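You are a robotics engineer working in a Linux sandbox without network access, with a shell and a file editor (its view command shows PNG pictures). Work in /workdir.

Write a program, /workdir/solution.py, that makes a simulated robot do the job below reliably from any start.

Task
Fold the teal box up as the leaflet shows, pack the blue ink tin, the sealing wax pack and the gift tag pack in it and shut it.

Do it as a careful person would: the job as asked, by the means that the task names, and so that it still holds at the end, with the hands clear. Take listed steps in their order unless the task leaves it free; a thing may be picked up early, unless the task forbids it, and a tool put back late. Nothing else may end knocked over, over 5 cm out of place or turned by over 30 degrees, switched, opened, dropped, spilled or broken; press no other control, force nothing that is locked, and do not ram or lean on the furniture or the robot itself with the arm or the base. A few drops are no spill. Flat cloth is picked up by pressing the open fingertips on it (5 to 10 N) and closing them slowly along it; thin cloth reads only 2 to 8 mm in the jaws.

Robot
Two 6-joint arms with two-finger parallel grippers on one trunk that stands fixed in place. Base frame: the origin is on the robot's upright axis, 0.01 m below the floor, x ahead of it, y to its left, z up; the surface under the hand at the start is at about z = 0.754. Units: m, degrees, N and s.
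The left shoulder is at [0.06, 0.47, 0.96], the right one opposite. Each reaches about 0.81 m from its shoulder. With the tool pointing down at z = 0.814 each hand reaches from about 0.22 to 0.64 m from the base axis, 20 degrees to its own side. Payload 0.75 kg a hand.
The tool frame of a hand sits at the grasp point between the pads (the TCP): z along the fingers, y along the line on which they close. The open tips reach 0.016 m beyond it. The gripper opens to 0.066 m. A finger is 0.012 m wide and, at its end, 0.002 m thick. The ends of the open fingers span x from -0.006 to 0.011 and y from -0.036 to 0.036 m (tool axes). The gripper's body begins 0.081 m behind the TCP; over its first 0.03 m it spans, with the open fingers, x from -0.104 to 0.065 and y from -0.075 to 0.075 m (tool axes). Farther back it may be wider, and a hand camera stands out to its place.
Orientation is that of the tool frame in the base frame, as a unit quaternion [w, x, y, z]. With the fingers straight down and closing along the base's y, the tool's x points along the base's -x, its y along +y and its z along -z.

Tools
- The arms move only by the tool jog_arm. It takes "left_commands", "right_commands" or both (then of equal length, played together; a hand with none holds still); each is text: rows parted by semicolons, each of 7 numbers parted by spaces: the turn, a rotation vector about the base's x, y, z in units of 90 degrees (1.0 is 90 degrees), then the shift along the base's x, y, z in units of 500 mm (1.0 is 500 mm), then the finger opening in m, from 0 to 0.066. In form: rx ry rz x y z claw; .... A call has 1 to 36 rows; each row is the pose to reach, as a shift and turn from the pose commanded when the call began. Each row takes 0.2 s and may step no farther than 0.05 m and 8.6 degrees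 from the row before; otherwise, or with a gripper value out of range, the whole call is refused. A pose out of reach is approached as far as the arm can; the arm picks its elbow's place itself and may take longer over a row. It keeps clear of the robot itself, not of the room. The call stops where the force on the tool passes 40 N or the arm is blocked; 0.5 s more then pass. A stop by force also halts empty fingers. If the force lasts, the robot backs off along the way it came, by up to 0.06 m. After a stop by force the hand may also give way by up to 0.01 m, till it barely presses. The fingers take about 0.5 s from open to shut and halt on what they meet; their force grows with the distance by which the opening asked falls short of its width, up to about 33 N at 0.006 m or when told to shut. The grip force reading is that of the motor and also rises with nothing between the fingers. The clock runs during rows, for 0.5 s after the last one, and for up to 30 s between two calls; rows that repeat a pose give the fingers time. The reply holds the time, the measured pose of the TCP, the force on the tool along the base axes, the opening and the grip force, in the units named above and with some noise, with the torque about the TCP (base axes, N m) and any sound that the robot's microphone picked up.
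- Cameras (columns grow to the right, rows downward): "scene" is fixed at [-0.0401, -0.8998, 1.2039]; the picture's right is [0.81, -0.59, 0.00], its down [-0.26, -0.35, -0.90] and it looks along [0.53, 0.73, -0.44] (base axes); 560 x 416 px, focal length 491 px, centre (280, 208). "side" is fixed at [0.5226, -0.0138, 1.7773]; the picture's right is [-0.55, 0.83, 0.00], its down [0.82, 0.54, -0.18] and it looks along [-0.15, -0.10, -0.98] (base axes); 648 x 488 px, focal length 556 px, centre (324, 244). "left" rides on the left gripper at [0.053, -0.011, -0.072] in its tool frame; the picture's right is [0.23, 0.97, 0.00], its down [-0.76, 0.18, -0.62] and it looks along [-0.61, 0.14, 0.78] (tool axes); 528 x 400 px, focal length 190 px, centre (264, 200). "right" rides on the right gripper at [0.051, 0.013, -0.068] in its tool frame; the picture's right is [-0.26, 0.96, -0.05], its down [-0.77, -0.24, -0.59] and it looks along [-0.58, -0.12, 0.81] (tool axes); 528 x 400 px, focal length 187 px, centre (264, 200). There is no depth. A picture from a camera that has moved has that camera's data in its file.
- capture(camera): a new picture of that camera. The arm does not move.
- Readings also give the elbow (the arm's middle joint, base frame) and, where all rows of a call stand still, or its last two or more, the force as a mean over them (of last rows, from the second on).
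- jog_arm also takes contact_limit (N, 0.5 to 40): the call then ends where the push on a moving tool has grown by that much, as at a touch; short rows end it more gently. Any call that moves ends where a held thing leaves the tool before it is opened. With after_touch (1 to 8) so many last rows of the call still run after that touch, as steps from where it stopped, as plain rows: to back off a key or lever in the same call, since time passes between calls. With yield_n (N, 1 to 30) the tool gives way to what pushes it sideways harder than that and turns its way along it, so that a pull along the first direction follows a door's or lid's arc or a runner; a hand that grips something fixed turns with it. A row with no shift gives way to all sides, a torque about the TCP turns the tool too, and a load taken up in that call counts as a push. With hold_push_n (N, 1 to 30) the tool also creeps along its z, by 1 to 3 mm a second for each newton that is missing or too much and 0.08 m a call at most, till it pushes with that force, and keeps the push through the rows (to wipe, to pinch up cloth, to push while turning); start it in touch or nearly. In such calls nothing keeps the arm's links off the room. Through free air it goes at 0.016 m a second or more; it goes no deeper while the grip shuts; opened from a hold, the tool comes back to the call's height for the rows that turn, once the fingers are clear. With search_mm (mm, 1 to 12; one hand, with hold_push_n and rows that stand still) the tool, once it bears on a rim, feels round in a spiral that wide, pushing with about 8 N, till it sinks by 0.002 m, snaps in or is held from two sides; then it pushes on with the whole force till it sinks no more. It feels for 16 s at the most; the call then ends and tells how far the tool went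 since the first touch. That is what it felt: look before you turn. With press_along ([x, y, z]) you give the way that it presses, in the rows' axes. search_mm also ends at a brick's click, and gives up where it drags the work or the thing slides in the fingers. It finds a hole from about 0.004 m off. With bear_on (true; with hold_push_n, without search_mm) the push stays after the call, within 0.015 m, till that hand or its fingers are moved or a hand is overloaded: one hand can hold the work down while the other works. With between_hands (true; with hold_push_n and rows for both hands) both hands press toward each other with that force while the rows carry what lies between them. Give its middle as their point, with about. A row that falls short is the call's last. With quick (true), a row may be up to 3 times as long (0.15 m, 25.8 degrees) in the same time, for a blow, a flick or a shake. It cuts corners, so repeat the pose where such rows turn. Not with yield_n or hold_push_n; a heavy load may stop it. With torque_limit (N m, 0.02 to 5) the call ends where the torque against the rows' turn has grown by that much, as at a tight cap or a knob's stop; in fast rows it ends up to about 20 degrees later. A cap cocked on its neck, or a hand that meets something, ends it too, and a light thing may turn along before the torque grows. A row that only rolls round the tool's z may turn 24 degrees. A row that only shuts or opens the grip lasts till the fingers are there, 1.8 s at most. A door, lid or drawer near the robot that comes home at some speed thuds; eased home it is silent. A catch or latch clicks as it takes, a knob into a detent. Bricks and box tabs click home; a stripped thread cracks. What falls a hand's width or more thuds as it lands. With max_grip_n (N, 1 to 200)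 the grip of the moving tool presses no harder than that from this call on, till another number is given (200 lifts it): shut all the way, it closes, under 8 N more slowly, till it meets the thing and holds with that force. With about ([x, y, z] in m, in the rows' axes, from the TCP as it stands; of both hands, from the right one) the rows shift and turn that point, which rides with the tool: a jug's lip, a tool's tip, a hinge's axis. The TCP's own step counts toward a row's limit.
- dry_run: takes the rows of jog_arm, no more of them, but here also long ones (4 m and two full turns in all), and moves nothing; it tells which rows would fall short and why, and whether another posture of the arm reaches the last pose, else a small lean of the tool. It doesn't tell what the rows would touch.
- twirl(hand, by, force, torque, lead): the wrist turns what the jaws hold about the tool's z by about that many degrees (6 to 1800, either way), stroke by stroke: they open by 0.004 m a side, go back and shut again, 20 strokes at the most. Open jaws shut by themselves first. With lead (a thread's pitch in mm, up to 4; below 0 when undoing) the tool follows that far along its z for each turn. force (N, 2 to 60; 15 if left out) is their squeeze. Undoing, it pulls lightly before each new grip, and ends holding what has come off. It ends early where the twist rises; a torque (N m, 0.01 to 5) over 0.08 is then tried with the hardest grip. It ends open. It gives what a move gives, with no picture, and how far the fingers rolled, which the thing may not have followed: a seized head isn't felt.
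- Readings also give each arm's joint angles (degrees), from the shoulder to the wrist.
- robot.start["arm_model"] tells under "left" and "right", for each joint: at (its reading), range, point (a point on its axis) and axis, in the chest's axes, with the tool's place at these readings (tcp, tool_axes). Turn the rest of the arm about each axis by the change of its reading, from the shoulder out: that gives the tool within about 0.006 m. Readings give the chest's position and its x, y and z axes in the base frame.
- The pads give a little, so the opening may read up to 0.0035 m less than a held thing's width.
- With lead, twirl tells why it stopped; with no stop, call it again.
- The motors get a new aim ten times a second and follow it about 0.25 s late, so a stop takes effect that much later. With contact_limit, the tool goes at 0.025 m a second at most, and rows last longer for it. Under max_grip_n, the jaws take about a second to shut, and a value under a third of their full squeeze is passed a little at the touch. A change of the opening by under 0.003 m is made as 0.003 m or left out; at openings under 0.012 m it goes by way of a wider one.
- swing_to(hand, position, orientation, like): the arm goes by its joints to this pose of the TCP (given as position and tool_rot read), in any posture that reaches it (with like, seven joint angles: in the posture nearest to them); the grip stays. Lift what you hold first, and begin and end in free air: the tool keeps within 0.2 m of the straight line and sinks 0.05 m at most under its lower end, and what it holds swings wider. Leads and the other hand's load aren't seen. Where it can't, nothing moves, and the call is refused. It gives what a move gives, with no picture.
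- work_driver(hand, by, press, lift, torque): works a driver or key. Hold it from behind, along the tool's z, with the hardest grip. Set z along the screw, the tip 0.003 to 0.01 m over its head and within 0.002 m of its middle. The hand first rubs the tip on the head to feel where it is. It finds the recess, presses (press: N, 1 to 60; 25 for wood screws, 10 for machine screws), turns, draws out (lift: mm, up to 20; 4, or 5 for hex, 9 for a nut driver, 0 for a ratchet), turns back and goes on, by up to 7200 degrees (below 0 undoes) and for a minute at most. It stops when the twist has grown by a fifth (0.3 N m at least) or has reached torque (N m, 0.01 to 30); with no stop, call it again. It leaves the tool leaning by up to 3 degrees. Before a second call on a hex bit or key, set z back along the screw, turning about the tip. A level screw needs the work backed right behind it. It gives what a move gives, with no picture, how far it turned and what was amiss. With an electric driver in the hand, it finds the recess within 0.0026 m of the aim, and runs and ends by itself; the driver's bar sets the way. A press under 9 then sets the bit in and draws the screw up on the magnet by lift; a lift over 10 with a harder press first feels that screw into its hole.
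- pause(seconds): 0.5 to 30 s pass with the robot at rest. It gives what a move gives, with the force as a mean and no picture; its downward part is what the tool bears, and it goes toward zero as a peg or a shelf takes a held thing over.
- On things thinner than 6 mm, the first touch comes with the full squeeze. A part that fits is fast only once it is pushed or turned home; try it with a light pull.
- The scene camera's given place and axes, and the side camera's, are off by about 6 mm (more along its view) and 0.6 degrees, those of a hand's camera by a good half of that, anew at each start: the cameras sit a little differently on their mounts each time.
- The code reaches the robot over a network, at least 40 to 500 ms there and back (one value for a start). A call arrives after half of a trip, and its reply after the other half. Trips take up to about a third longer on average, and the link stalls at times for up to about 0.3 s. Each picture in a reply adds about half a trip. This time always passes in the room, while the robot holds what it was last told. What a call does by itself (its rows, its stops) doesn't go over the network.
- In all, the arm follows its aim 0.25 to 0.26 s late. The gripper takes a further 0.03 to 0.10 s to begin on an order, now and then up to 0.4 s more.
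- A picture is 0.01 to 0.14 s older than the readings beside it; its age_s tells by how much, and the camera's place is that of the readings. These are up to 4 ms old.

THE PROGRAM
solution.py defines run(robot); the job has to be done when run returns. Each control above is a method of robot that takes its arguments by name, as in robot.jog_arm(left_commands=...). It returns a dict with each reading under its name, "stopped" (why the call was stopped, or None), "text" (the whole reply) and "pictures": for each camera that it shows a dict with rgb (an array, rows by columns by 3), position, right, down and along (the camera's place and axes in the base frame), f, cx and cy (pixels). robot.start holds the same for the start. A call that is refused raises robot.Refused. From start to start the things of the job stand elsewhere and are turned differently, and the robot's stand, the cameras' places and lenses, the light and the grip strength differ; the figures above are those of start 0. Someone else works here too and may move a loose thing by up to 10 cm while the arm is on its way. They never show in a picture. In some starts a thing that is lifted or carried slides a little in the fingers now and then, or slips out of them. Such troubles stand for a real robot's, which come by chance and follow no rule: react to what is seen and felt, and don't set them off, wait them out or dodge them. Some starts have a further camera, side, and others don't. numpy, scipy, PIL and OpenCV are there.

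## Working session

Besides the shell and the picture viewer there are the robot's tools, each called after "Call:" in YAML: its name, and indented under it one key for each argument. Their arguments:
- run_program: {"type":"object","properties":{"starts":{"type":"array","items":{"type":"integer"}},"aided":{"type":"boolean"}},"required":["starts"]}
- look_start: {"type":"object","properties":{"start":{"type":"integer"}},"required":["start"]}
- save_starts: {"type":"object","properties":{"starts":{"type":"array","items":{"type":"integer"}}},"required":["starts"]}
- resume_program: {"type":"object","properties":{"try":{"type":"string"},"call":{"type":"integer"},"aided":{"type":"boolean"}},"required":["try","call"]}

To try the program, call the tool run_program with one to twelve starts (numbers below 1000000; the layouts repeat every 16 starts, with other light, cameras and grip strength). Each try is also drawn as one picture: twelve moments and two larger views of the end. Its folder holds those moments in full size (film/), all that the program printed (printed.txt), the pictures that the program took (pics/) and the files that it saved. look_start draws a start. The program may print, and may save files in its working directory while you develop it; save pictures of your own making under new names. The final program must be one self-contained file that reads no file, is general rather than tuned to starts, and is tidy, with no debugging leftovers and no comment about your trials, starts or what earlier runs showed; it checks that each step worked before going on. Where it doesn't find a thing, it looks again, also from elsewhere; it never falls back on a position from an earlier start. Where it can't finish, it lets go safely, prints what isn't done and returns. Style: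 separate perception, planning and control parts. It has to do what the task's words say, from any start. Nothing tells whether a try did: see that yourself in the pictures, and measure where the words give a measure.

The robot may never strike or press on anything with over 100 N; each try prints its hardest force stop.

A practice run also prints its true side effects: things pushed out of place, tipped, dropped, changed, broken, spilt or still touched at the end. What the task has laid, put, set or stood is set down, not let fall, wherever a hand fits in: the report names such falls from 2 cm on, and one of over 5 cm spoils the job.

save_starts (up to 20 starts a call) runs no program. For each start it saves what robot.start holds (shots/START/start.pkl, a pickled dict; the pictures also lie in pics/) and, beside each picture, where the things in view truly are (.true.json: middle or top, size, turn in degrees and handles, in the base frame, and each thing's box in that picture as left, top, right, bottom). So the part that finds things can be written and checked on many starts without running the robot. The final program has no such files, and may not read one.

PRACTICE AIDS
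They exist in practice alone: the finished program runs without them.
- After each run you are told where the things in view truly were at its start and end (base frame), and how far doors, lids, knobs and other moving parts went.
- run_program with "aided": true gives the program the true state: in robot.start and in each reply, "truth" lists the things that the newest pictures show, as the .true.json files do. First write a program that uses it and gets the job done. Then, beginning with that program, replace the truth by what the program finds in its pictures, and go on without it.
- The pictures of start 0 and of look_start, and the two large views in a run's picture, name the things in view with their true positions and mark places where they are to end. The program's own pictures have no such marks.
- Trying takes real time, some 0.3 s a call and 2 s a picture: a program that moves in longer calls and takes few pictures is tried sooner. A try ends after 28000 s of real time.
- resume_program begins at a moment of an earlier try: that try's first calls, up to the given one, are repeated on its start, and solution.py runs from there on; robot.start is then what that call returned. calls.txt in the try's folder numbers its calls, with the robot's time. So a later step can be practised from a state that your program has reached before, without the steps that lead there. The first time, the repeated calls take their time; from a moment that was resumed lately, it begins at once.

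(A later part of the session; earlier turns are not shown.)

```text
truly, parts that move: teal box front wall turns from 90 (shut) to 0 (open) degrees: -0 at the start, -2.9 to 90.8 on the way, 89.5 at the end; teal box wall top turns from 90 (shut) to 0 (open) degrees: -0 at the start, -0.1 to 97.3 on the way, 93.7 at the end; teal box inner wall turns from 90 (shut) to 0 (open) degrees: -0 at the start, -0 to 109.3 on the way, 85.5 at the end; teal box right front ear turns from 90 (shut) to 0 (open) degrees: -0 at the start, -12 to 141.8 on the way, 89.6 at the end; teal box right side turns from 90 (shut) to 0 (open) degrees: 0 at the start, 0 to 140.4 on the way, 90 at the end; teal box left front ear turns from 90 (shut) to 0 (open) degrees: -0 at the start, -25.6 to 141.9 on the way, 89.6 at the end; teal box left side turns from 90 (shut) to 0 (open) degrees: 0 at the start, 0 to 145.1 on the way, 89.7 at the end; teal box back wall turns from 90 (shut) to 0 (open) degrees: -0 at the start, -2.3 to 90.5 on the way, 87.7 at the end
shut the lid |  2 -0 0 w56 g0 F -1 -0 -4
  899 met 0.85 moved -1 5 -0 err -3 -1 0.1 BW 90/88 lid 90/93 LF 90/87
MARK call 900 t 1770.0

start 59: the program ran to its end; ended at 1857 s after 772 calls; force stops 0; side effects: none; picture: runs/080_start59/film.png
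truly, at the start (base frame, m): teal box middle [0.323, -0.219, 0.74], turned -178.0 degrees; blue ink tin middle [0.389, 0.219, 0.752], turned -14.0 degrees; teal box inside top [0.323, -0.221, 0.742], turned -178.0 degrees; sealing wax pack middle [0.378, 0.134, 0.752], turned 149.0 degrees; gift tag pack middle [0.356, 0.044, 0.752], turned 42.0 degrees; teal box back wall middle [0.326, -0.328, 0.74], turned to -0.0 degrees (shut 90.0, open 0.0); picking tray middle [0.378, 0.134, 0.745], turned 179.0 degrees; teal box left side middle [0.443, -0.216, 0.74], turned to 0.0 degrees (shut 90.0, open 0.0); teal box inner wall middle [0.318, -0.052, 0.74], turned to -0.0 degrees (shut 90.0, open 0.0); teal box front wall middle [0.319, -0.111, 0.74], turned to -0.0 degrees (shut 90.0, open 0.0); teal box left back ear middle [0.447, -0.323, 0.74], turned to 0.0 degrees (shut 90.0, open 0.0); box leaflet middle [0.573, -0.361, 0.872], turned -87.0 degrees; teal box right side middle [0.202, -0.223, 0.74], turned to 0.0 degrees (shut 90.0, open 0.0); teal box left front ear middle [0.44, -0.108, 0.74], turned to -0.0 degrees (shut 90.0, open 0.0); teal box wall top middle [0.318, -0.081, 0.74], turned to -0.0 degrees (shut 90.0, open 0.0); teal box right back ear middle [0.206, -0.331, 0.74], turned to 0.0 degrees (shut 90.0, open 0.0)
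truly, at the end (base frame, m): teal box middle [0.283, -0.095, 0.74], turned 179.0 degrees; blue ink tin middle [0.246, -0.074, 0.751], turned 89.0 degrees; teal box inside top [0.283, -0.096, 0.742], turned 179.0 degrees; sealing wax pack middle [0.286, -0.148, 0.751], turned 179.0 degrees; gift tag pack middle [0.317, -0.079, 0.751], turned 89.0 degrees; teal box back wall middle [0.281, -0.177, 0.767], turned to 87.6 degrees (shut 90.0, open 0.0); teal box left back ear middle [0.346, -0.174, 0.767], turned to 89.5 degrees (shut 90.0, open 0.0); box leaflet middle [0.599, -0.367, 0.872], turned -92.0 degrees; teal box right back ear middle [0.216, -0.172, 0.767], turned to 89.5 degrees (shut 90.0, open 0.0); teal box lid middle [0.282, -0.102, 0.793], turned to 92.5 degrees (shut 90.0, open 0.0); picking tray middle [0.377, 0.14, 0.745], turned 178.0 degrees; teal box left lid wing middle [0.37, -0.1, 0.773], turned to 95.0 degrees (shut 90.0, open 0.0); teal box left side middle [0.377, -0.097, 0.767], turned to 89.4 degrees (shut 90.0, open 0.0); teal box right lid wing middle [0.194, -0.097, 0.773], turned to 93.0 degrees (shut 90.0, open 0.0); teal box right side middle [0.189, -0.093, 0.767], turned to 89.8 degrees (shut 90.0, open 0.0); teal box wall top middle [0.284, -0.016, 0.793], turned to 90.1 degrees (shut 90.0, open 0.0)
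truly, parts that move: teal box back wall turns from 90 (shut) to 0 (open) degrees: -0 at the start, -1.8 to 90.5 on the way, 87.6 at the end; teal box left side turns from 90 (shut) to 0 (open) degrees: 0 at the start, 0 to 143.7 on the way, 89.4 at the end; teal box inner wall turns from 90 (shut) to 0 (open) degrees: -0 at the start, -0 to 118.2 on the way, 89.1 at the end; teal box front wall turns from 90 (shut) to 0 (open) degrees: -0 at the start, -3 to 91 on the way, 89.5 at the end; teal box left back ear turns from 90 (shut) to 0 (open) degrees: 0 at the start, -20.4 to 151.4 on the way, 89.5 at the end; teal box right side turns from 90 (shut) to 0 (open) degrees: 0 at the start, 0 to 145.5 on the way, 89.8 at the end; teal box left front ear turns from 90 (shut) to 0 (open) degrees: -0 at the start, -20.4 to 141.4 on the way, 89.6 at the end; teal box wall top turns from 90 (shut) to 0 (open) degrees: -0 at the start, -0.1 to 90.6 on the way, 90.1 at the end
shut the lid |  0 -1 1 w55 g0 F -0 1 -4
  770 met 0.75 moved -0 5 -1 err -2 -0 -0.0 BW 90/88 lid 88/92 LF 90/87
MARK call 771 t 1853.0

start 61: the program ran to its end; ended at 1642 s after 758 calls; force stops 0; side effects: none; picture: runs/080_start61/film.png
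truly, at the start (base frame, m): teal box middle [0.271, 0.004, 0.754], turned -173.0 degrees; blue ink tin middle [0.447, 0.282, 0.766], turned -120.0 degrees; teal box inside top [0.272, 0.002, 0.756], turned -173.0 degrees; sealing wax pack middle [0.374, 0.307, 0.767], turned -139.0 degrees; gift tag pack middle [0.291, 0.353, 0.766], turned -3.0 degrees; teal box front wall middle [0.258, 0.111, 0.754], turned to -0.0 degrees (shut 90.0, open 0.0); teal box left side middle [0.391, 0.019, 0.754], turned to 0.0 degrees (shut 90.0, open 0.0); teal box back wall middle [0.285, -0.104, 0.754], turned to -0.0 degrees (shut 90.0, open 0.0); teal box wall top middle [0.254, 0.141, 0.754], turned to -0.0 degrees (shut 90.0, open 0.0); teal box left front ear middle [0.377, 0.126, 0.754], turned to -0.0 degrees (shut 90.0, open 0.0); teal box right side middle [0.152, -0.012, 0.754], turned to 0.0 degrees (shut 90.0, open 0.0); teal box inner wall middle [0.25, 0.17, 0.754], turned to -0.0 degrees (shut 90.0, open 0.0); teal box left back ear middle [0.405, -0.087, 0.754], turned to 0.0 degrees (shut 90.0, open 0.0); teal box right back ear middle [0.166, -0.118, 0.754], turned to 0.0 degrees (shut 90.0, open 0.0); dish soap middle [0.537, 0.461, 0.865], turned 168.0 degrees; teal box lid middle [0.299, -0.206, 0.754], turned to 0.0 degrees (shut 90.0, open 0.0)
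truly, at the end (base frame, m): teal box middle [0.3, -0.039, 0.754], turned -160.0 degrees; blue ink tin middle [0.26, -0.036, 0.765], turned 110.0 degrees; teal box inside top [0.3, -0.041, 0.756], turned -160.0 degrees; sealing wax pack middle [0.326, -0.085, 0.765], turned 21.0 degrees; gift tag pack middle [0.325, -0.011, 0.765], turned 110.0 degrees; picking tray middle [0.364, 0.313, 0.759], turned 62.0 degrees; dish soap middle [0.537, 0.461, 0.865], turned 168.0 degrees; teal box right back ear middle [0.265, -0.135, 0.781], turned to 89.5 degrees (shut 90.0, open 0.0); teal box back wall middle [0.328, -0.117, 0.781], turned to 87.6 degrees (shut 90.0, open 0.0); teal box left back ear middle [0.387, -0.091, 0.781], turned to 89.5 degrees (shut 90.0, open 0.0); teal box right lid wing middle [0.218, -0.073, 0.787], turned to 92.4 degrees (shut 90.0, open 0.0); teal box lid middle [0.302, -0.046, 0.807], turned to 92.5 degrees (shut 90.0, open 0.0); teal box right side middle [0.211, -0.071, 0.781], turned to 89.4 degrees (shut 90.0, open 0.0); teal box left front ear middle [0.334, 0.056, 0.781], turned to 89.6 degrees (shut 90.0, open 0.0); teal box wall top middle [0.273, 0.035, 0.807], turned to 91.9 degrees (shut 90.0, open 0.0); teal box front wall middle [0.272, 0.038, 0.781], turned to 89.5 degrees (shut 90.0, open 0.0)
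truly, parts that move: teal box front wall turns from 90 (shut) to 0 (open) degrees: -0 at the start, -3.3 to 90.7 on the way, 89.5 at the end; teal box left side turns from 90 (shut) to 0 (open) degrees: 0 at the start, 0 to 145.4 on the way, 90.5 at the end; teal box back wall turns from 90 (shut) to 0 (open) degrees: -0 at the start, -1.8 to 90.5 on the way, 87.6 at the end; teal box wall top turns from 90 (shut) to 0 (open) degrees: -0 at the start, -0.1 to 97.6 on the way, 91.9 at the end; teal box left front ear turns from 90 (shut) to 0 (open) degrees: -0 at the start, -25.2 to 141.6 on the way, 89.6 at the end; teal box right side turns from 90 (shut) to 0 (open) degrees: 0 at the start, 0 to 141.2 on the way, 89.4 at the end; teal box inner wall turns from 90 (shut) to 0 (open) degrees: -0 at the start, -0 to 110 on the way, 87.3 at the end; teal box left back ear turns from 90 (shut) to 0 (open) degrees: 0 at the start, -25.2 to 150.8 on the way, 89.5 at the end
shut the lid | e -1 1 -1 w56 g0 F -1 0 -5
  756 met 0.81 moved -1 6 0 err -2 1 -0.1 BW 87/88 lid 92/92 LF 90/87
MARK call 757 t 1638.4

start 48: the program ran to its end; ended at 1652 s after 704 calls; force stops 0; side effects: none; picture: runs/080_start48/film.png
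truly, at the start (base frame, m): teal box middle [0.377, -0.227, 0.756], turned 171.0 degrees; blue ink tin middle [0.506, 0.159, 0.768], turned 160.0 degrees; teal box inside top [0.377, -0.229, 0.757], turned 171.0 degrees; sealing wax pack middle [0.52, 0.08, 0.767], turned 17.0 degrees; gift tag pack middle [0.545, 0.0, 0.767], turned -176.0 degrees; teal box right side middle [0.258, -0.208, 0.756], turned to 0.0 degrees (shut 90.0, open 0.0); teal box back wall middle [0.361, -0.334, 0.756], turned to -0.0 degrees (shut 90.0, open 0.0); teal box front wall middle [0.394, -0.12, 0.756], turned to -0.0 degrees (shut 90.0, open 0.0); teal box right back ear middle [0.242, -0.315, 0.756], turned to 0.0 degrees (shut 90.0, open 0.0); teal box right front ear middle [0.274, -0.102, 0.756], turned to -0.0 degrees (shut 90.0, open 0.0); teal box left side middle [0.496, -0.245, 0.756], turned to 0.0 degrees (shut 90.0, open 0.0); teal box wall top middle [0.398, -0.09, 0.756], turned to -0.0 degrees (shut 90.0, open 0.0); teal box left back ear middle [0.48, -0.352, 0.756], turned to 0.0 degrees (shut 90.0, open 0.0); teal box inner wall middle [0.403, -0.061, 0.756], turned to -0.0 degrees (shut 90.0, open 0.0); teal box left front ear middle [0.513, -0.139, 0.756], turned to -0.0 degrees (shut 90.0, open 0.0); teal box lid middle [0.345, -0.436, 0.756], turned to 0.0 degrees (shut 90.0, open 0.0)
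truly, at the end (base frame, m): teal box middle [0.369, -0.056, 0.756], turned -176.0 degrees; blue ink tin middle [0.332, -0.035, 0.767], turned 94.0 degrees; teal box inside top [0.369, -0.058, 0.757], turned -176.0 degrees; sealing wax pack middle [0.378, -0.109, 0.766], turned 3.0 degrees; gift tag pack middle [0.402, -0.039, 0.766], turned -85.0 degrees; teal box right back ear middle [0.31, -0.139, 0.783], turned to 89.7 degrees (shut 90.0, open 0.0); teal box back wall middle [0.375, -0.139, 0.783], turned to 87.7 degrees (shut 90.0, open 0.0); teal box left back ear middle [0.439, -0.13, 0.783], turned to 89.7 degrees (shut 90.0, open 0.0); box leaflet middle [0.648, -0.383, 0.887], turned -106.0 degrees; teal box lid middle [0.369, -0.063, 0.809], turned to 92.4 degrees (shut 90.0, open 0.0); teal box right lid wing middle [0.282, -0.066, 0.788], turned to 94.9 degrees (shut 90.0, open 0.0); teal box right side middle [0.275, -0.063, 0.783], turned to 89.4 degrees (shut 90.0, open 0.0); teal box wall top middle [0.363, 0.022, 0.809], turned to 91.4 degrees (shut 90.0, open 0.0); teal box front wall middle [0.363, 0.026, 0.783], turned to 89.5 degrees (shut 90.0, open 0.0); teal box left lid wing middle [0.457, -0.054, 0.788], turned to 95.0 degrees (shut 90.0, open 0.0); teal box right front ear middle [0.299, 0.018, 0.783], turned to 89.6 degrees (shut 90.0, open 0.0)
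truly, parts that move: teal box right side turns from 90 (shut) to 0 (open) degrees: 0 at the start, 0 to 143.5 on the way, 89.4 at the end; teal box back wall turns from 90 (shut) to 0 (open) degrees: -0 at the start, -1.8 to 90.5 on the way, 87.7 at the end; teal box front wall turns from 90 (shut) to 0 (open) degrees: -0 at the start, -1.4 to 90.5 on the way, 89.5 at the end; teal box right back ear turns from 90 (shut) to 0 (open) degrees: 0 at the start, -20.5 to 153.4 on the way, 89.7 at the end; teal box right front ear turns from 90 (shut) to 0 (open) degrees: -0 at the start, -20.5 to 141.9 on the way, 89.6 at the end; teal box left side turns from 90 (shut) to 0 (open) degrees: 0 at the start, 0 to 146.5 on the way, 89.9 at the end; teal box wall top turns from 90 (shut) to 0 (open) degrees: -0 at the start, -0.1 to 98.4 on the way, 91.4 at the end; teal box left back ear turns from 90 (shut) to 0 (open) degrees: 0 at the start, -27.9 to 153.1 on the way, 89.7 at the end
shut the lid |  | r e 0 1 0 w56 g0 F -1 1 -4
  702 met 0.79 moved 1 6 0 err 2 2 0.3 BW 88/88 lid 92/92 LF 90/87
MARK call 703 t 1648.5

start 53: the program ran to its end; ended at 1595 s after 760 calls; force stops 0; side effects: none; picture: runs/080_start53/film.png
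truly, at the start (base frame, m): teal box middle [0.326, 0.043, 0.744], turned -176.0 degrees; blue ink tin middle [0.216, 0.352, 0.755], turned 50.0 degrees; teal box inside top [0.326, 0.041, 0.745], turned -176.0 degrees; sealing wax pack middle [0.283, 0.338, 0.756], turned 83.0 degrees; gift tag pack middle [0.37, 0.342, 0.755], turned 6.0 degrees; teal box right side middle [0.206, 0.034, 0.744], turned to 0.0 degrees (shut 90.0, open 0.0); teal box front wall middle [0.318, 0.151, 0.744], turned to -0.0 degrees (shut 90.0, open 0.0); picking tray middle [0.285, 0.349, 0.749], turned -86.0 degrees; teal box back wall middle [0.334, -0.065, 0.744], turned to -0.0 degrees (shut 90.0, open 0.0); teal box right front ear middle [0.198, 0.141, 0.744], turned to -0.0 degrees (shut 90.0, open 0.0); teal box right back ear middle [0.214, -0.073, 0.744], turned to 0.0 degrees (shut 90.0, open 0.0); teal box wall top middle [0.316, 0.18, 0.744], turned to -0.0 degrees (shut 90.0, open 0.0); teal box left side middle [0.446, 0.052, 0.744], turned to 0.0 degrees (shut 90.0, open 0.0); teal box inner wall middle [0.314, 0.21, 0.744], turned to -0.0 degrees (shut 90.0, open 0.0); teal box left front ear middle [0.438, 0.159, 0.744], turned to -0.0 degrees (shut 90.0, open 0.0); teal box left back ear middle [0.454, -0.056, 0.744], turned to 0.0 degrees (shut 90.0, open 0.0)
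truly, at the end (base frame, m): teal box middle [0.331, -0.037, 0.744], turned -171.0 degrees; blue ink tin middle [0.294, -0.024, 0.754], turned 99.0 degrees; sealing wax pack middle [0.347, -0.083, 0.754], turned 11.0 degrees; gift tag pack middle [0.363, -0.008, 0.754], turned 100.0 degrees; picking tray middle [0.285, 0.349, 0.749], turned -86.0 degrees; teal box right back ear middle [0.279, -0.125, 0.77], turned to 89.7 degrees (shut 90.0, open 0.0); teal box back wall middle [0.344, -0.119, 0.77], turned to 87.7 degrees (shut 90.0, open 0.0); teal box left back ear middle [0.408, -0.104, 0.771], turned to 89.9 degrees (shut 90.0, open 0.0); teal box wall top middle [0.318, 0.04, 0.797], turned to 91.3 degrees (shut 90.0, open 0.0); teal box lid middle [0.332, -0.044, 0.796], turned to 92.6 degrees (shut 90.0, open 0.0); teal box right lid wing middle [0.244, -0.055, 0.776], turned to 92.4 degrees (shut 90.0, open 0.0); box leaflet middle [0.608, 0.15, 0.875], turned -84.0 degrees; teal box right side middle [0.238, -0.052, 0.77], turned to 89.7 degrees (shut 90.0, open 0.0); teal box front wall middle [0.318, 0.044, 0.77], turned to 89.5 degrees (shut 90.0, open 0.0); teal box left front ear middle [0.382, 0.051, 0.771], turned to 89.6 degrees (shut 90.0, open 0.0); teal box inner wall middle [0.319, 0.037, 0.771], turned to 87.9 degrees (shut 90.0, open 0.0)
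truly, parts that move: teal box right side turns from 90 (shut) to 0 (open) degrees: 0 at the start, 0 to 141.5 on the way, 89.7 at the end; teal box front wall turns from 90 (shut) to 0 (open) degrees: -0 at the start, -1.5 to 90.3 on the way, 89.5 at the end; teal box back wall turns from 90 (shut) to 0 (open) degrees: -0 at the start, -3.9 to 90.5 on the way, 87.7 at the end; teal box right front ear turns from 90 (shut) to 0 (open) degrees: -0 at the start, -14.3 to 141 on the way, 89.6 at the end; teal box right back ear turns from 90 (shut) to 0 (open) degrees: 0 at the start, -14.3 to 153.7 on the way, 89.7 at the end; teal box wall top turns from 90 (shut) to 0 (open) degrees: -0 at the start, -0.1 to 97.3 on the way, 91.3 at the end; teal box left side turns from 90 (shut) to 0 (open) degrees: 0 at the start, 0 to 144.9 on the way, 89.3 at the end; teal box inner wall turns from 90 (shut) to 0 (open) degrees: -0 at the start, -0 to 109.4 on the way, 87.9 at the end
shut the lid | r e 0 -0 1 w56 g0 F -1 0 -4
  758 met 0.83 moved -1 6 -0 err 1 3 0.9 BW 88/88 lid 91/93 LF 90/87
MARK call 759 t 1590.9

start 55: the program ran to its end; ended at 1727 s after 896 calls; force stops 0; side effects: none; picture: runs/080_start55/film.png
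truly, at the start (base frame, m): teal box middle [0.454, -0.204, 0.75], turned 173.0 degrees; blue ink tin middle [0.536, 0.052, 0.762], turned -168.0 degrees; teal box inside top [0.453, -0.205, 0.752], turned 173.0 degrees; sealing wax pack middle [0.526, 0.165, 0.763], turned 176.0 degrees; gift tag pack middle [0.509, 0.238, 0.762], turned -3.0 degrees; teal box right front ear middle [0.347, -0.082, 0.75], turned to -0.0 degrees (shut 90.0, open 0.0); teal box right side middle [0.334, -0.189, 0.75], turned to 0.0 degrees (shut 90.0, open 0.0); teal box right back ear middle [0.321, -0.295, 0.75], turned to 0.0 degrees (shut 90.0, open 0.0); teal box front wall middle [0.467, -0.096, 0.75], turned to -0.0 degrees (shut 90.0, open 0.0); teal box wall top middle [0.471, -0.066, 0.75], turned to -0.0 degrees (shut 90.0, open 0.0); teal box inner wall middle [0.474, -0.037, 0.75], turned to -0.0 degrees (shut 90.0, open 0.0); picking tray middle [0.518, 0.139, 0.755], turned 6.0 degrees; teal box back wall middle [0.44, -0.311, 0.75], turned to -0.0 degrees (shut 90.0, open 0.0); teal box right lid wing middle [0.318, -0.403, 0.75], turned to 0.0 degrees (shut 90.0, open 0.0)
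truly, at the end (base frame, m): teal box middle [0.383, -0.082, 0.75], turned 174.0 degrees; blue ink tin middle [0.35, -0.06, 0.761], turned 84.0 degrees; teal box inside top [0.383, -0.084, 0.752], turned 174.0 degrees; sealing wax pack middle [0.385, -0.135, 0.762], turned 175.0 degrees; gift tag pack middle [0.418, -0.068, 0.761], turned -95.0 degrees; teal box back wall middle [0.375, -0.164, 0.777], turned to 87.6 degrees (shut 90.0, open 0.0); teal box right back ear middle [0.311, -0.153, 0.777], turned to 89.5 degrees (shut 90.0, open 0.0); teal box left back ear middle [0.44, -0.167, 0.777], turned to 89.6 degrees (shut 90.0, open 0.0); teal box lid middle [0.383, -0.089, 0.803], turned to 92.6 degrees (shut 90.0, open 0.0); teal box right lid wing middle [0.296, -0.077, 0.783], turned to 94.1 degrees (shut 90.0, open 0.0); teal box right side middle [0.29, -0.072, 0.777], turned to 89.9 degrees (shut 90.0, open 0.0); picking tray middle [0.52, 0.151, 0.755], turned 3.0 degrees; teal box left lid wing middle [0.472, -0.095, 0.783], turned to 91.3 degrees (shut 90.0, open 0.0); teal box left side middle [0.477, -0.092, 0.777], turned to 90.0 degrees (shut 90.0, open 0.0)
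truly, parts that move: teal box right front ear turns from 90 (shut) to 0 (open) degrees: -0 at the start, -22.6 to 141.6 on the way, 89.6 at the end; teal box right side turns from 90 (shut) to 0 (open) degrees: 0 at the start, 0 to 144.4 on the way, 89.9 at the end; teal box right back ear turns from 90 (shut) to 0 (open) degrees: 0 at the start, -22.6 to 152.6 on the way, 89.5 at the end; teal box front wall turns from 90 (shut) to 0 (open) degrees: -0 at the start, -2.6 to 90.7 on the way, 89.5 at the end; teal box wall top turns from 90 (shut) to 0 (open) degrees: -0 at the start, -0.2 to 97.8 on the way, 94 at the end; teal box inner wall turns from 90 (shut) to 0 (open) degrees: -0 at the start, -0 to 110.2 on the way, 85.2 at the end; teal box back wall turns from 90 (shut) to 0 (open) degrees: -0 at the start, -2 to 90.5 on the way, 87.6 at the end; teal box right lid wing turns from 90 (shut) to 0 (open) degrees: 0 at the start, 0 to 158.4 on the way, 94.1 at the end
shut the lid |  e 1 -0 1 w56 g0 F -1 -0 -5
  894 met 0.75 moved -2 4 0 err -2 2 0.7 BW 88/88 lid 91/93 LF 90/87
MARK call 895 t 1724.1

start 60: the program ran to its end; ended at 1932 s after 784 calls; force stops 1, the hardest at 44 N; side effects: none; picture: runs/080_start60/film.png
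truly, at the start (base frame, m): teal box middle [0.487, -0.076, 0.744], turned -171.0 degrees; blue ink tin middle [0.481, 0.382, 0.756], turned -6.0 degrees; teal box inside top [0.488, -0.078, 0.746], turned -171.0 degrees; sealing wax pack middle [0.515, 0.318, 0.755], turned -175.0 degrees; gift tag pack middle [0.491, 0.237, 0.755], turned 157.0 degrees; teal box right side middle [0.368, -0.095, 0.744], turned to 0.0 degrees (shut 90.0, open 0.0); teal box right front ear middle [0.351, 0.011, 0.744], turned to -0.0 degrees (shut 90.0, open 0.0); teal box right back ear middle [0.385, -0.202, 0.744], turned to 0.0 degrees (shut 90.0, open 0.0); picking tray middle [0.501, 0.322, 0.749], turned -176.0 degrees; teal box front wall middle [0.47, 0.031, 0.744], turned to -0.0 degrees (shut 90.0, open 0.0); teal box wall top middle [0.465, 0.06, 0.744], turned to -0.0 degrees (shut 90.0, open 0.0); teal box inner wall middle [0.461, 0.089, 0.744], turned to -0.0 degrees (shut 90.0, open 0.0); teal box back wall middle [0.505, -0.183, 0.744], turned to -0.0 degrees (shut 90.0, open 0.0); teal box right lid wing middle [0.413, -0.306, 0.744], turned to 0.0 degrees (shut 90.0, open 0.0); teal box left side middle [0.606, -0.057, 0.744], turned to 0.0 degrees (shut 90.0, open 0.0); teal box left front ear middle [0.589, 0.049, 0.744], turned to -0.0 degrees (shut 90.0, open 0.0)
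truly, at the end (base frame, m): teal box middle [0.435, 0.017, 0.744], turned -171.0 degrees; blue ink tin middle [0.393, 0.03, 0.755], turned 98.0 degrees; teal box inside top [0.435, 0.016, 0.746], turned -171.0 degrees; sealing wax pack middle [0.451, -0.033, 0.754], turned 9.0 degrees; gift tag pack middle [0.464, 0.037, 0.754], turned -81.0 degrees; picking tray middle [0.501, 0.322, 0.749], turned -176.0 degrees; teal box wall top middle [0.423, 0.095, 0.797], turned to 93.6 degrees (shut 90.0, open 0.0); teal box right front ear middle [0.359, 0.085, 0.771], turned to 89.6 degrees (shut 90.0, open 0.0); teal box front wall middle [0.422, 0.098, 0.771], turned to 89.5 degrees (shut 90.0, open 0.0); teal box inner wall middle [0.423, 0.091, 0.771], turned to 85.6 degrees (shut 90.0, open 0.0); teal box lid flap middle [0.424, 0.087, 0.775], turned to 87.2 degrees (shut 90.0, open 0.0); teal box right back ear middle [0.383, -0.07, 0.771], turned to 89.5 degrees (shut 90.0, open 0.0); teal box left front ear middle [0.487, 0.105, 0.771], turned to 89.6 degrees (shut 90.0, open 0.0); teal box back wall middle [0.448, -0.064, 0.771], turned to 87.7 degrees (shut 90.0, open 0.0)
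truly, parts that move: teal box right side turns from 90 (shut) to 0 (open) degrees: 0 at the start, 0 to 148.3 on the way, 90.1 at the end; teal box right front ear turns from 90 (shut) to 0 (open) degrees: -0 at the start, -34.9 to 141.8 on the way, 89.6 at the end; teal box right back ear turns from 90 (shut) to 0 (open) degrees: 0 at the start, -34.8 to 151.7 on the way, 89.5 at the end; teal box front wall turns from 90 (shut) to 0 (open) degrees: -0 at the start, -1.5 to 90.7 on the way, 89.5 at the end; teal box wall top turns from 90 (shut) to 0 (open) degrees: -0 at the start, -0.1 to 98.4 on the way, 93.6 at the end; teal box inner wall turns from 90 (shut) to 0 (open) degrees: -0 at the start, -0 to 109.3 on the way, 85.6 at the end; teal box back wall turns from 90 (shut) to 0 (open) degrees: -0 at the start, -1.8 to 90.5 on the way, 87.7 at the end; teal box right lid wing turns from 90 (shut) to 0 (open) degrees: 0 at the start, 0 to 159.2 on the way, 93.9 at the end
shut the lid |  e -2 1 1 w55 g0 F -1 0 -4
  782 met 0.84 moved -0 5 -0 err -5 3 0.2 BW 89/88 lid 91/93 LF 90/87
MARK call 783 t 1928.0
```

```bash
cd /workdir && ./sum 080
```

```text
080_start48 fb:0|s:10+1s L6|fbe:1+1s|nbe:1|ffe:1|nfe:1+1s|sfw:1|lfw:1+1s !2|lw:11+3s !1|lf:5|bw:1+1s|pbit:1|pswp:1+1s|pgtp:1|sl:1 L7 => ok 1648.5
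080_start49 fb:0|s:11+3s L-26 !1|fbe:1|nbe:1|ffe:1+1s|nfe:1+1s|sfw:1|lfw:1+1s|lw:12+2s !2|lf:4 !1|bw:1+1s|pbit:1|pswp:1+1s|pgtp:1|sl:1+1s L7 => ok 1611.4
080_start50 fb:0|s:11+2s L-19 !2|fbe:1|nbe:1+1s|ffe:1+1s|nfe:1+1s|sfw:1+1s|lfw:1+1s !2|lw:13+5s|lf:4 !2|bw:1+1s|pbit:1|pswp:1+1s|pgtp:1|sl:1 => ok 1515.2
080_start52 fb:0|s:12+2s !2|fbe:1|nbe:1|ffe:1+1s|nfe:1+1s|sfw:1|lfw:1 !1|lw:10+2s L7 !2|lf:3 !1|bw:1+1s|pbit:1|pswp:1+1s|pgtp:3|sl:1 L7 => ok 1591.0
080_start53 fb:0|s:12+3s L-31 !3|fbe:1|nbe:1|ffe:1+1s|nfe:1+1s|sfw:1|lfw:1+1s L6 !2|lw:12+3s !3|lf:3 !1|bw:1+1s|pbit:1 L1|pswp:1+1s|pgtp:1|sl:1+1s L7 => ok 1590.9
080_start54 fb:0|s:12+4s L-25 !3|fbe:1|nbe:1|ffe:1+1s|nfe:1+1s|sfw:1|lfw:1+1s !1|lw:11+4s !2|lf:4 !1|bw:1+1s|pbit:1|pswp:1|pgtp:2|sl:1 => ok 1881.3
080_start55 fb:0|s:10+1s !6|fbe:1+1s|nbe:1|ffe:1+1s|nfe:1+1s|sfw:1|lfw:3+1s|lw:10+2s !4|lf:4 !2|bw:1+1s|pbit:1+1s|pswp:1+1s|pgtp:1+1s|sl:1 L5 => ok 1724.1
080_start57 fb:0|s:11+2s L-17 !1|fbe:1|nbe:1|ffe:1+1s|nfe:1+1s|sfw:1|lfw:1+1s !1|lw:11+3s|lf:3|bw:1+1s|pbit:1|pswp:1+1s|pgtp:1|sl:1+1s L7 => ok 1535.2
080_start58 fb:0|s:12+1s L-4 !2|fbe:1+1s|nbe:1|ffe:1|nfe:1+1s L0|sfw:1+1s|lfw:3+1s L6|lw:11+3s !1|lf:3 !1|bw:1 L7|pbit:1|pswp:1+1s L6|pgtp:1+1s|sl:1+1s L6 => ok 1770.0
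080_start59 fb:0|s:10+3s L-39 !2|fbe:1+1s|nbe:0+2s L4|ffe:1|nfe:1 L1|sfw:1|lfw:1+1s L6|lw:11+6s L7 !3|lf:3 !1|bw:1|pbit:1|pswp:1+1s !1|pgtp:1|sl:1+1s L7 => ok 1853.0
080_start60 fb:0|s:11+6s L-67 !4|fbe:1+1s|nbe:1|ffe:1+1s|nfe:1+1s|sfw:1+1s|lfw:1+1s L6 !1|lw:9+3s !2|lf:4 !2|bw:1+1s|pbit:1+1s|pswp:1+1s|pgtp:1|sl:1 L7 => ok 1928.0
080_start61 fb:0|s:12+5s L-63 !4|fbe:1+1s|nbe:1|ffe:1+1s|nfe:1|sfw:1|lfw:1+1s !1|lw:11+4s !1|lf:4+1s !1|bw:1|pbit:1|pswp:1|pgtp:1|sl:1 => ok 1638.4
```

```bash
cd /workdir && cp -r src /tmp/src_080 && cat src/a_geometry.py src/b_blank.py src/b_hand.py
```

```text
import re
from contextlib import suppress
from functools import partial
from itertools import product, starmap

import cv2
import numpy as np
from scipy.spatial.distance import cdist
from scipy.spatial.transform import Rotation

# ======================================================================================
# Geometry and kinematics
# ======================================================================================

MM = 0.001
EX, EY, EZ = np.eye(3)


def vec(*values):
    return np.array(values, float)


def unit(v):
    return np.asarray(v, float) / np.linalg.norm(v)


def rot(rotvec):
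    """Rotation matrix of a rotation vector (radians)."""
    return cv2.Rodrigues(np.asarray(rotvec, float))[0]


def rotvec(matrix):
    return Rotation.from_matrix(matrix).as_rotvec()


def turn(axis, degrees):
    """Rotation about a unit axis. Like most helpers here, it also takes stacks of values."""
    x, y, z = axis
    k = np.array([[0, -z, y], [z, 0, -x], [-y, x, 0]])
    angle = np.radians(degrees)[..., None, None]
    return np.eye(3) + np.sin(angle) * k + (1 - np.cos(angle)) * (k @ k)


def pose(rotation=None, position=None):
    """A 4 x 4 rigid transform."""
    t = np.zeros((np.shape(rotation)[:-2] or np.shape(position)[:-1]) + (4, 4)) + np.eye(4)
    if rotation is not None:
        t[..., :3, :3] = rotation
    if position is not None:
        t[..., :3, 3] = position
    return t


def shift(offset):
    return pose(None, offset)


def inverse(t):
    return np.linalg.inv(t)


def apply(t, points):
    """Points taken through a transform, or through each of a stack of them."""
    offset = t[..., :3, 3] if np.ndim(points) == 1 else t[..., None, :3, 3]
    return points @ t[..., :3, :3].swapaxes(-1, -2) + offset


def between(a, b, s):
    """The pose at the fraction s of the way from a to b."""
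    r = rot(s * rotvec(b[:3, :3] @ a[:3, :3].T)) @ a[:3, :3]
    return pose(r, a[:3, 3] + s * (b[:3, 3] - a[:3, 3]))


def gap(a, b):
    """Distance (m) and angle (degrees) between two poses."""
    return (np.linalg.norm(a[:3, 3] - b[:3, 3]),
            np.degrees(np.linalg.norm(rotvec(b[:3, :3] @ a[:3, :3].T))))


def level_pose(x, y, z, yaw):
    return pose(turn(EZ, yaw), np.stack(np.broadcast_arrays(x, y, z), -1))


def polar(radius, degrees):
    return radius * vec(np.cos(np.radians(degrees)), np.sin(np.radians(degrees)))


def bearing(v):
    return np.degrees(np.arctan2(v[1], v[0]))


def cut(a, b, step):
    """A line in pieces of at most that length, each as (middle, half of its vector)."""
    count = int(np.linalg.norm(b - a) / step) + 1
    return [(a + (b - a) * (k + 0.5) / count, (b - a) / (2 * count)) for k in range(count)]


class Solid:
    """Convex parts, given by the middles and half vectors of short pieces of their edges."""

    def __init__(self, points, halves, parts):
        self.points, self.halves, self.parts = points, halves, parts

    @staticmethod
    def of(prisms, step):
        """Each prism is a pair of rings of corners."""
        pieces, parts = [], []
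        for low, high in prisms:
            edges = [*zip(low, high), *zip(low, np.roll(low, 1, 0)),
                     *zip(high, np.roll(high, 1, 0))]
            new = [piece for a, b in edges for piece in cut(a, b, step)]
            new += [(corner, np.zeros(3)) for corner in (*low, *high)]
            parts.append(len(pieces) + np.arange(len(new)))
            pieces += new
        return Solid(*np.array(pieces).transpose(1, 0, 2), parts)

    def placed(self, t):
        return Solid(apply(t, self.points), self.halves @ t[:3, :3].T, self.parts)

    def blemishes(self, eye):
        return np.zeros((0, 4, 3))


def block(xs, ys, zs):
    """An upright prism between these limits."""
    ring = [(xs[0], ys[0]), (xs[1], ys[0]), (xs[1], ys[1]), (xs[0], ys[1])]
    return np.array([[(x, y, z) for x, y in ring] for z in zs], float)


class Kinematics:
    """One arm: waist, shoulder, elbow, forearm roll, wrist pitch, wrist roll (degrees)."""

    UPPER = vec(0.05955, 0, 0.3)
    FOREARM = 0.3
    HAND = 0.1997
    TOOL_AXES = np.array([[0, 0, 1.0], [0, 1, 0], [-1, 0, 0]])
    JOINTS = [0, 1, 3, 4, 5, 6]

    def __init__(self, model):
        self.shoulder = np.array(model["point"][1]) + vec(0, 0, 0.96)
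        self.low, self.high = np.array(model["range"])[self.JOINTS].T

    def chain(self, q):
        """Tool pose, and a point on and the direction of each joint's axis."""
        q = np.moveaxis(q, -1, 0)
        waist = turn(EZ, q[0])
        elbow = self.shoulder + waist @ turn(EY, q[1]) @ self.UPPER
        fore = waist @ turn(EY, q[1] + q[2] - 90) @ turn(EX, q[3])
        wrist = elbow + fore @ EX * self.FOREARM
        hand = fore @ turn(EY, q[4]) @ turn(EX, q[5])
        shoulder = np.zeros_like(elbow) + self.shoulder
        return (pose(hand @ self.TOOL_AXES, wrist + hand @ EX * self.HAND),
                np.stack([shoulder, shoulder, elbow, wrist, wrist, wrist], -2),
                np.stack([waist @ EZ, waist @ EY, waist @ EY, fore @ EX, fore @ EY, hand @ EX], -2))

    def forward(self, q):
        return self.chain(q)[0]

    def inverse(self, tool):
        """Joint angles with the elbow up and the wrist bent down."""
        hand = tool[..., :3, :3] @ self.TOOL_AXES.T
        x, y, z = np.moveaxis(tool[..., :3, 3] - hand @ EX * self.HAND - self.shoulder, -1, 0)
        upper, lean = np.linalg.norm(self.UPPER), np.arctan2(self.UPPER[0], self.UPPER[2])
        far = np.clip(np.sqrt(x * x + y * y + z * z), 0.05, upper + self.FOREARM - 1e-4)
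        bend = np.arccos((far ** 2 - upper ** 2 - self.FOREARM ** 2) / (2 * upper * self.FOREARM))
        rise = np.arctan2(self.FOREARM * np.sin(bend), upper + self.FOREARM * np.cos(bend))
        q = np.degrees([np.arctan2(y, x), np.arctan2(np.hypot(x, y), z) - rise - lean, bend + lean])
        m = turn(EY, 90 - q[1] - q[2]) @ turn(EZ, -q[0]) @ hand
        twist, pitch, roll = np.degrees([np.arctan2(m[..., 1, 0], -m[..., 2, 0]),
                                         np.arccos(np.clip(m[..., 0, 0], -1, 1)),
                                         np.arctan2(m[..., 0, 1], m[..., 0, 2])])
        return np.stack([*q, twist, pitch, (twist + roll + 180) % 360 - 180 - twist], -1)

# ======================================================================================
# The box blank (millimetres). The box frame stands on the table under the floor's middle;
# its y points to the front wall, its x to the far side wall.
# ======================================================================================

CARD = 3.0


class Panel:
    """A rigid piece of the blank: its flat outline and the crease that it hangs on."""

    def __init__(self, parent, crease, heading, depth, outline):
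        self.parent, self.depth = parent, depth
        self.outline = np.array(outline, float)
        # x runs from the crease into the flat panel, y along the crease
        self.crease = pose(turn(EZ, heading), vec(*crease, CARD / 2) * MM)
        self.to_crease = inverse(self.crease)

    def folded(self, angle):
        return self.crease @ pose(turn(EY, -angle)) @ self.to_crease


def both_halves(half):
    return half + [(-x, y) for x, y in half[::-1]]


def make_panels():
    panels = {
        "floor": Panel(None, (0, 0), 0, 0, both_halves([(94, -81.6), (94, 81.6)])),
        "front wall": Panel("floor", (0, 81.6), 90, 52.9, both_halves([(94, 81.6), (94, 134.5)])),
        "wall top": Panel("front wall", (0, 134.5), 90, 6.8,
                          both_halves([(91, 134.5), (91, 141.3)])),
        "inner wall": Panel("wall top", (0, 141.3), 90, 50.5,
                            both_halves([(90.8, 141.3), (87.5, 191.8)])),
        "back wall": Panel("floor", (0, -81.6), -90, 53.6,
                           both_halves([(93.5, -135.2), (93.5, -81.6)])),
        "lid": Panel("back wall", (0, -135.2), -90, 153,
                     both_halves([(89.3, -288.2), (89.3, -135.2)])),
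        "lid flap": Panel("lid", (0, -288.2), -90, 43.8, both_halves([(73, -332), (83, -288.2)])),
    }
    ear = np.array([(96.8, 78.3), (145, 78.3), (144, 120), (135, 137.9), (96.8, 137.9)])
    wall = np.array([(94, -78.3), (146.5, -78.3), (146.5, 78.3), (94, 78.3)])
    wing = np.array([(89.3, -280), (133.5, -263), (133.5, -190), (129, -179), (120, -164),
                     (107, -149), (94, -140.5), (89.3, -139)])
    for side, s in (("far", 1), ("near", -1)):
        heading = 90 - 90 * s
        panels[side + " side"] = Panel("floor", (94 * s, 0), heading, 52.5, (wall * (s, 1))[::s])
        panels[side + " wing"] = Panel("lid", (89.3 * s, -222), heading, 44.2, (wing * (s, 1))[::s])
        for end, e in (("front", 1), ("back", -1)):
            panels[f"{side} {end} ear"] = Panel(side + " side", (121 * s, 78.3 * e), 90 * e, 59.6,
                                                (ear * (s, e))[::s * e])
    return panels


PANELS = make_panels()
NAMES = list(PANELS)
FRONT, BACK = ("front wall", "wall top", "inner wall"), ("back wall", "lid", "lid flap")
TAB = np.array([(35, 191.8), (68, 191.8), (65, 194.8), (38, 194.8)])
SLOT = np.array([(33.7, 72.6), (69.2, 72.6), (69.2, 77), (33.7, 77)])


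class Sheet:
    """The flat blank as points along its edges, and as a map of the panels (1 px = 1 mm)."""

    ORIGIN = vec(160, 340)

    def __init__(self):
        pieces = [(k, panel.outline) for k, panel in enumerate(PANELS.values())]
        pieces += [(NAMES.index(name), (outline * (s, 1))[::s])
                   for name, outline in (("inner wall", TAB), ("floor", SLOT)) for s in (1, -1)]
        self.map = np.full((550, 320), 255, np.uint8)
        for k, outline in pieces:
            cv2.fillConvexPoly(self.map, np.int32(np.round(outline + self.ORIGIN)), k)
        rows = [(piece, k, *middle, *half) for piece, (k, outline) in enumerate(pieces)
                for a, b in zip(outline, np.roll(outline, -1, 0)) for middle, half in cut(a, b, 7)]
        rows = np.array(rows * 2)
        count = len(rows) // 2
        self.parts = [np.flatnonzero(rows[:, 0] == piece) for piece in range(len(pieces))]
        self.panel = rows[:, 1].astype(int)
        self.points = np.c_[rows[:, 2:4], np.repeat([0, CARD], count)] * MM
        self.halves = np.c_[rows[:, 4:6], np.zeros(2 * count)] * MM
        outward = np.cross(self.halves, EZ)
        self.outward = outward / np.linalg.norm(outward, axis=1, keepdims=True)
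        self.lower_cut = np.flatnonzero(self.at(self.points + 2 * MM * self.outward)[:count] == 255)
        self.upper_cut = self.lower_cut + count

    def at(self, points):
        """Which panel lies at these flat coordinates (m)."""
        cell = np.clip(np.round(points[..., :2] / MM + self.ORIGIN), 0, (319, 549)).astype(int)
        return self.map[cell[..., 1], cell[..., 0]]


SHEET = Sheet()


class Box(Solid):
    """Where the blank is, and how far each crease is folded (degrees)."""

    def __init__(self, frame, angles=None):
        self.frame = frame
        self.angles = {**dict.fromkeys(NAMES[1:], 0.0), **(angles or {})}
        self.place = {"floor": frame}     # takes a panel's flat coordinates to the base frame
        for name, angle in self.angles.items():
            self.place[name] = self.place[PANELS[name].parent] @ PANELS[name].folded(angle)
        self.places = np.array(list(self.place.values()))
        super().__init__(self.turned(SHEET.points) + self.places[SHEET.panel, :3, 3],
                         self.turned(SHEET.halves), SHEET.parts)

    @property
    def ajar(self):
        return 180 - self.angles["back wall"] - self.angles["lid"]

    def turned(self, vectors):
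        return np.einsum("nij,nj->ni", self.places[SHEET.panel, :3, :3], vectors)

    def folded(self, angles):
        return Box(self.frame, {**self.angles, **angles})

    def moved(self, frame):
        return Box(frame, self.angles)

    def crease(self, name):
        """The frame of a panel's crease, fixed to the panel's parent."""
        return self.place[PANELS[name].parent] @ PANELS[name].crease

    def hides(self, points, eye):
        """Whether card lies between each of these points and the eye."""
        local = (np.vstack([points, eye]) - self.places[:, None, :3, 3]) @ self.places[:, :3, :3]
        start, ray = local[:, :-1], local[:, -1:] - local[:, :-1]
        way = (CARD / 2 * MM - start[..., 2]) / (ray[..., 2] + 1e-9)
        met = SHEET.at(start + way[..., None] * ray) == np.arange(len(NAMES))[:, None]
        return (met & (way > 0.003) & (way < 1)).any(0)

    def blemishes(self, eye):
        """The cut edges and slots in sight from there, as quadrangles: they are not teal."""
        low, high = self.points[SHEET.lower_cut], self.points[SHEET.upper_cut]
        half = self.halves[SHEET.lower_cut]
        facing = (self.turned(SHEET.outward)[SHEET.lower_cut] * (eye - low)).sum(1) > 0
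        quads = np.stack([low - half, low + half, high + half, high - half], 1)[facing]
        if self.angles["front wall"] < 80:
            slots = [apply(self.frame, np.c_[SLOT * (s, 1), [CARD] * 4] * MM) for s in (1, -1)]
            quads = np.vstack([quads, slots])
        return quads[~self.hides(quads.mean(1), eye)]


class Kind:
    """A thing to pack: its usual size, the hue of its edges, and where in the box it goes.

    With a heel it is set down one long edge first, which brings the wrist nearer to the shoulder.
    """

    def __init__(self, size, tint, slot, heel=0):
        self.size, self.tint, self.heel = vec(*size) * MM, vec(*tint), heel
        self.slot = level_pose(slot[0] * MM, slot[1] * MM, CARD * MM, slot[2])


PACKS = {"blue ink tin": Kind((70, 48, 18), (0, -1.6, 1.6), (-35, 17, 90)),
         "sealing wax pack": Kind((98, 30, 18), (1, -1, 0), (10, -52, 0), 20),
         "gift tag pack": Kind((80, 45, 18), (0, 1, -1), (35, 17, 90))}


class Pack(Solid):
    """One of the things to pack. Its frame lies in its bottom, with x along its length."""

    def __init__(self, name, frame, size):
        self.name, self.frame, self.size = name, frame, size
        super().__init__(apply(frame, BRICK.points * size), (BRICK.halves * size) @ frame[:3, :3].T,
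                         BRICK.parts)

    def moved(self, frame):
        return Pack(self.name, frame, self.size)


BRICK = Solid.of([block((-0.5, 0.5), (-0.5, 0.5), (0, 1))], 0.08)


# ======================================================================================
# The shape of a hand, in the tool frame
# ======================================================================================

OPEN = 0.066
TIP = shift(vec(3.6, 0, 16) * MM)     # the middle between the fingertips
FINGER_END = np.array([[(-1.3, 0.1, 16), (8.7, 0.2, 16), (8.4, 2, 16), (-1.3, 2, 16)],
                       [(-15.4, 4, -24), (19.5, 3.3, -24), (16.6, 19.3, -24), (-15, 19, -24)]]) * MM
FINGER_MIDDLE = np.array([FINGER_END[1], block((-28, 28), (4, 24), (-40, -40))[0] * MM])
FINGER_ROOT = block((-28, 28), (4, 24), (-72, -40)) * MM
HAND_BODY = Solid.of([block(*limits) * MM for limits in (
    ((-18, 18), (-73, 73), (-98, -72)),        # rail
    ((18, 62), (-24, 24), (-100, -68)),        # camera
    ((-110, -38), (-25, 25), (-140, -95)),     # bracket
    ((-38, 38), (-38, 38), (-235, -95)))], 0.02)
SHELF = Solid.of([block((-0.1, 0.165), (-0.7, 0.7), (0.765, 0.822))], 0.02)     # of the trunk


class Fingers:
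    """Both fingers, or parts of them, at any opening."""

    def __init__(self, prisms, step):
        self.shut = Solid.of([prism * (1, side, 1) for side in (1, -1) for prism in prisms], step)

    def at(self, width):
        shift = np.sign(self.shut.points) * EY * width / 2
        return Solid(self.shut.points + shift, self.shut.halves, self.shut.parts)


FINGERS = Fingers([FINGER_END, FINGER_MIDDLE, FINGER_ROOT], 0.015)
FINGER_ENDS = Fingers([FINGER_END], 0.002)


class HandPoints:
    """Points on the edges of a whole hand, or only on its corners."""

    def __init__(self, corners_only):
        solids = HAND_BODY, FINGERS.shut
        keep = ~np.vstack([solid.halves for solid in solids]).any(1) | (not corners_only)
        self.shut = np.vstack([solid.points for solid in solids])[keep] - TIP[:3, 3]
        self.spread = np.vstack([0 * HAND_BODY.points, np.sign(FINGERS.shut.points) * EY / 2])[keep]

    def at(self, mark):
        return apply(mark.tip, self.shut + np.asarray(mark.width)[..., None, None] * self.spread)


HAND_CORNERS, HAND_EDGES = HandPoints(True), HandPoints(False)
```

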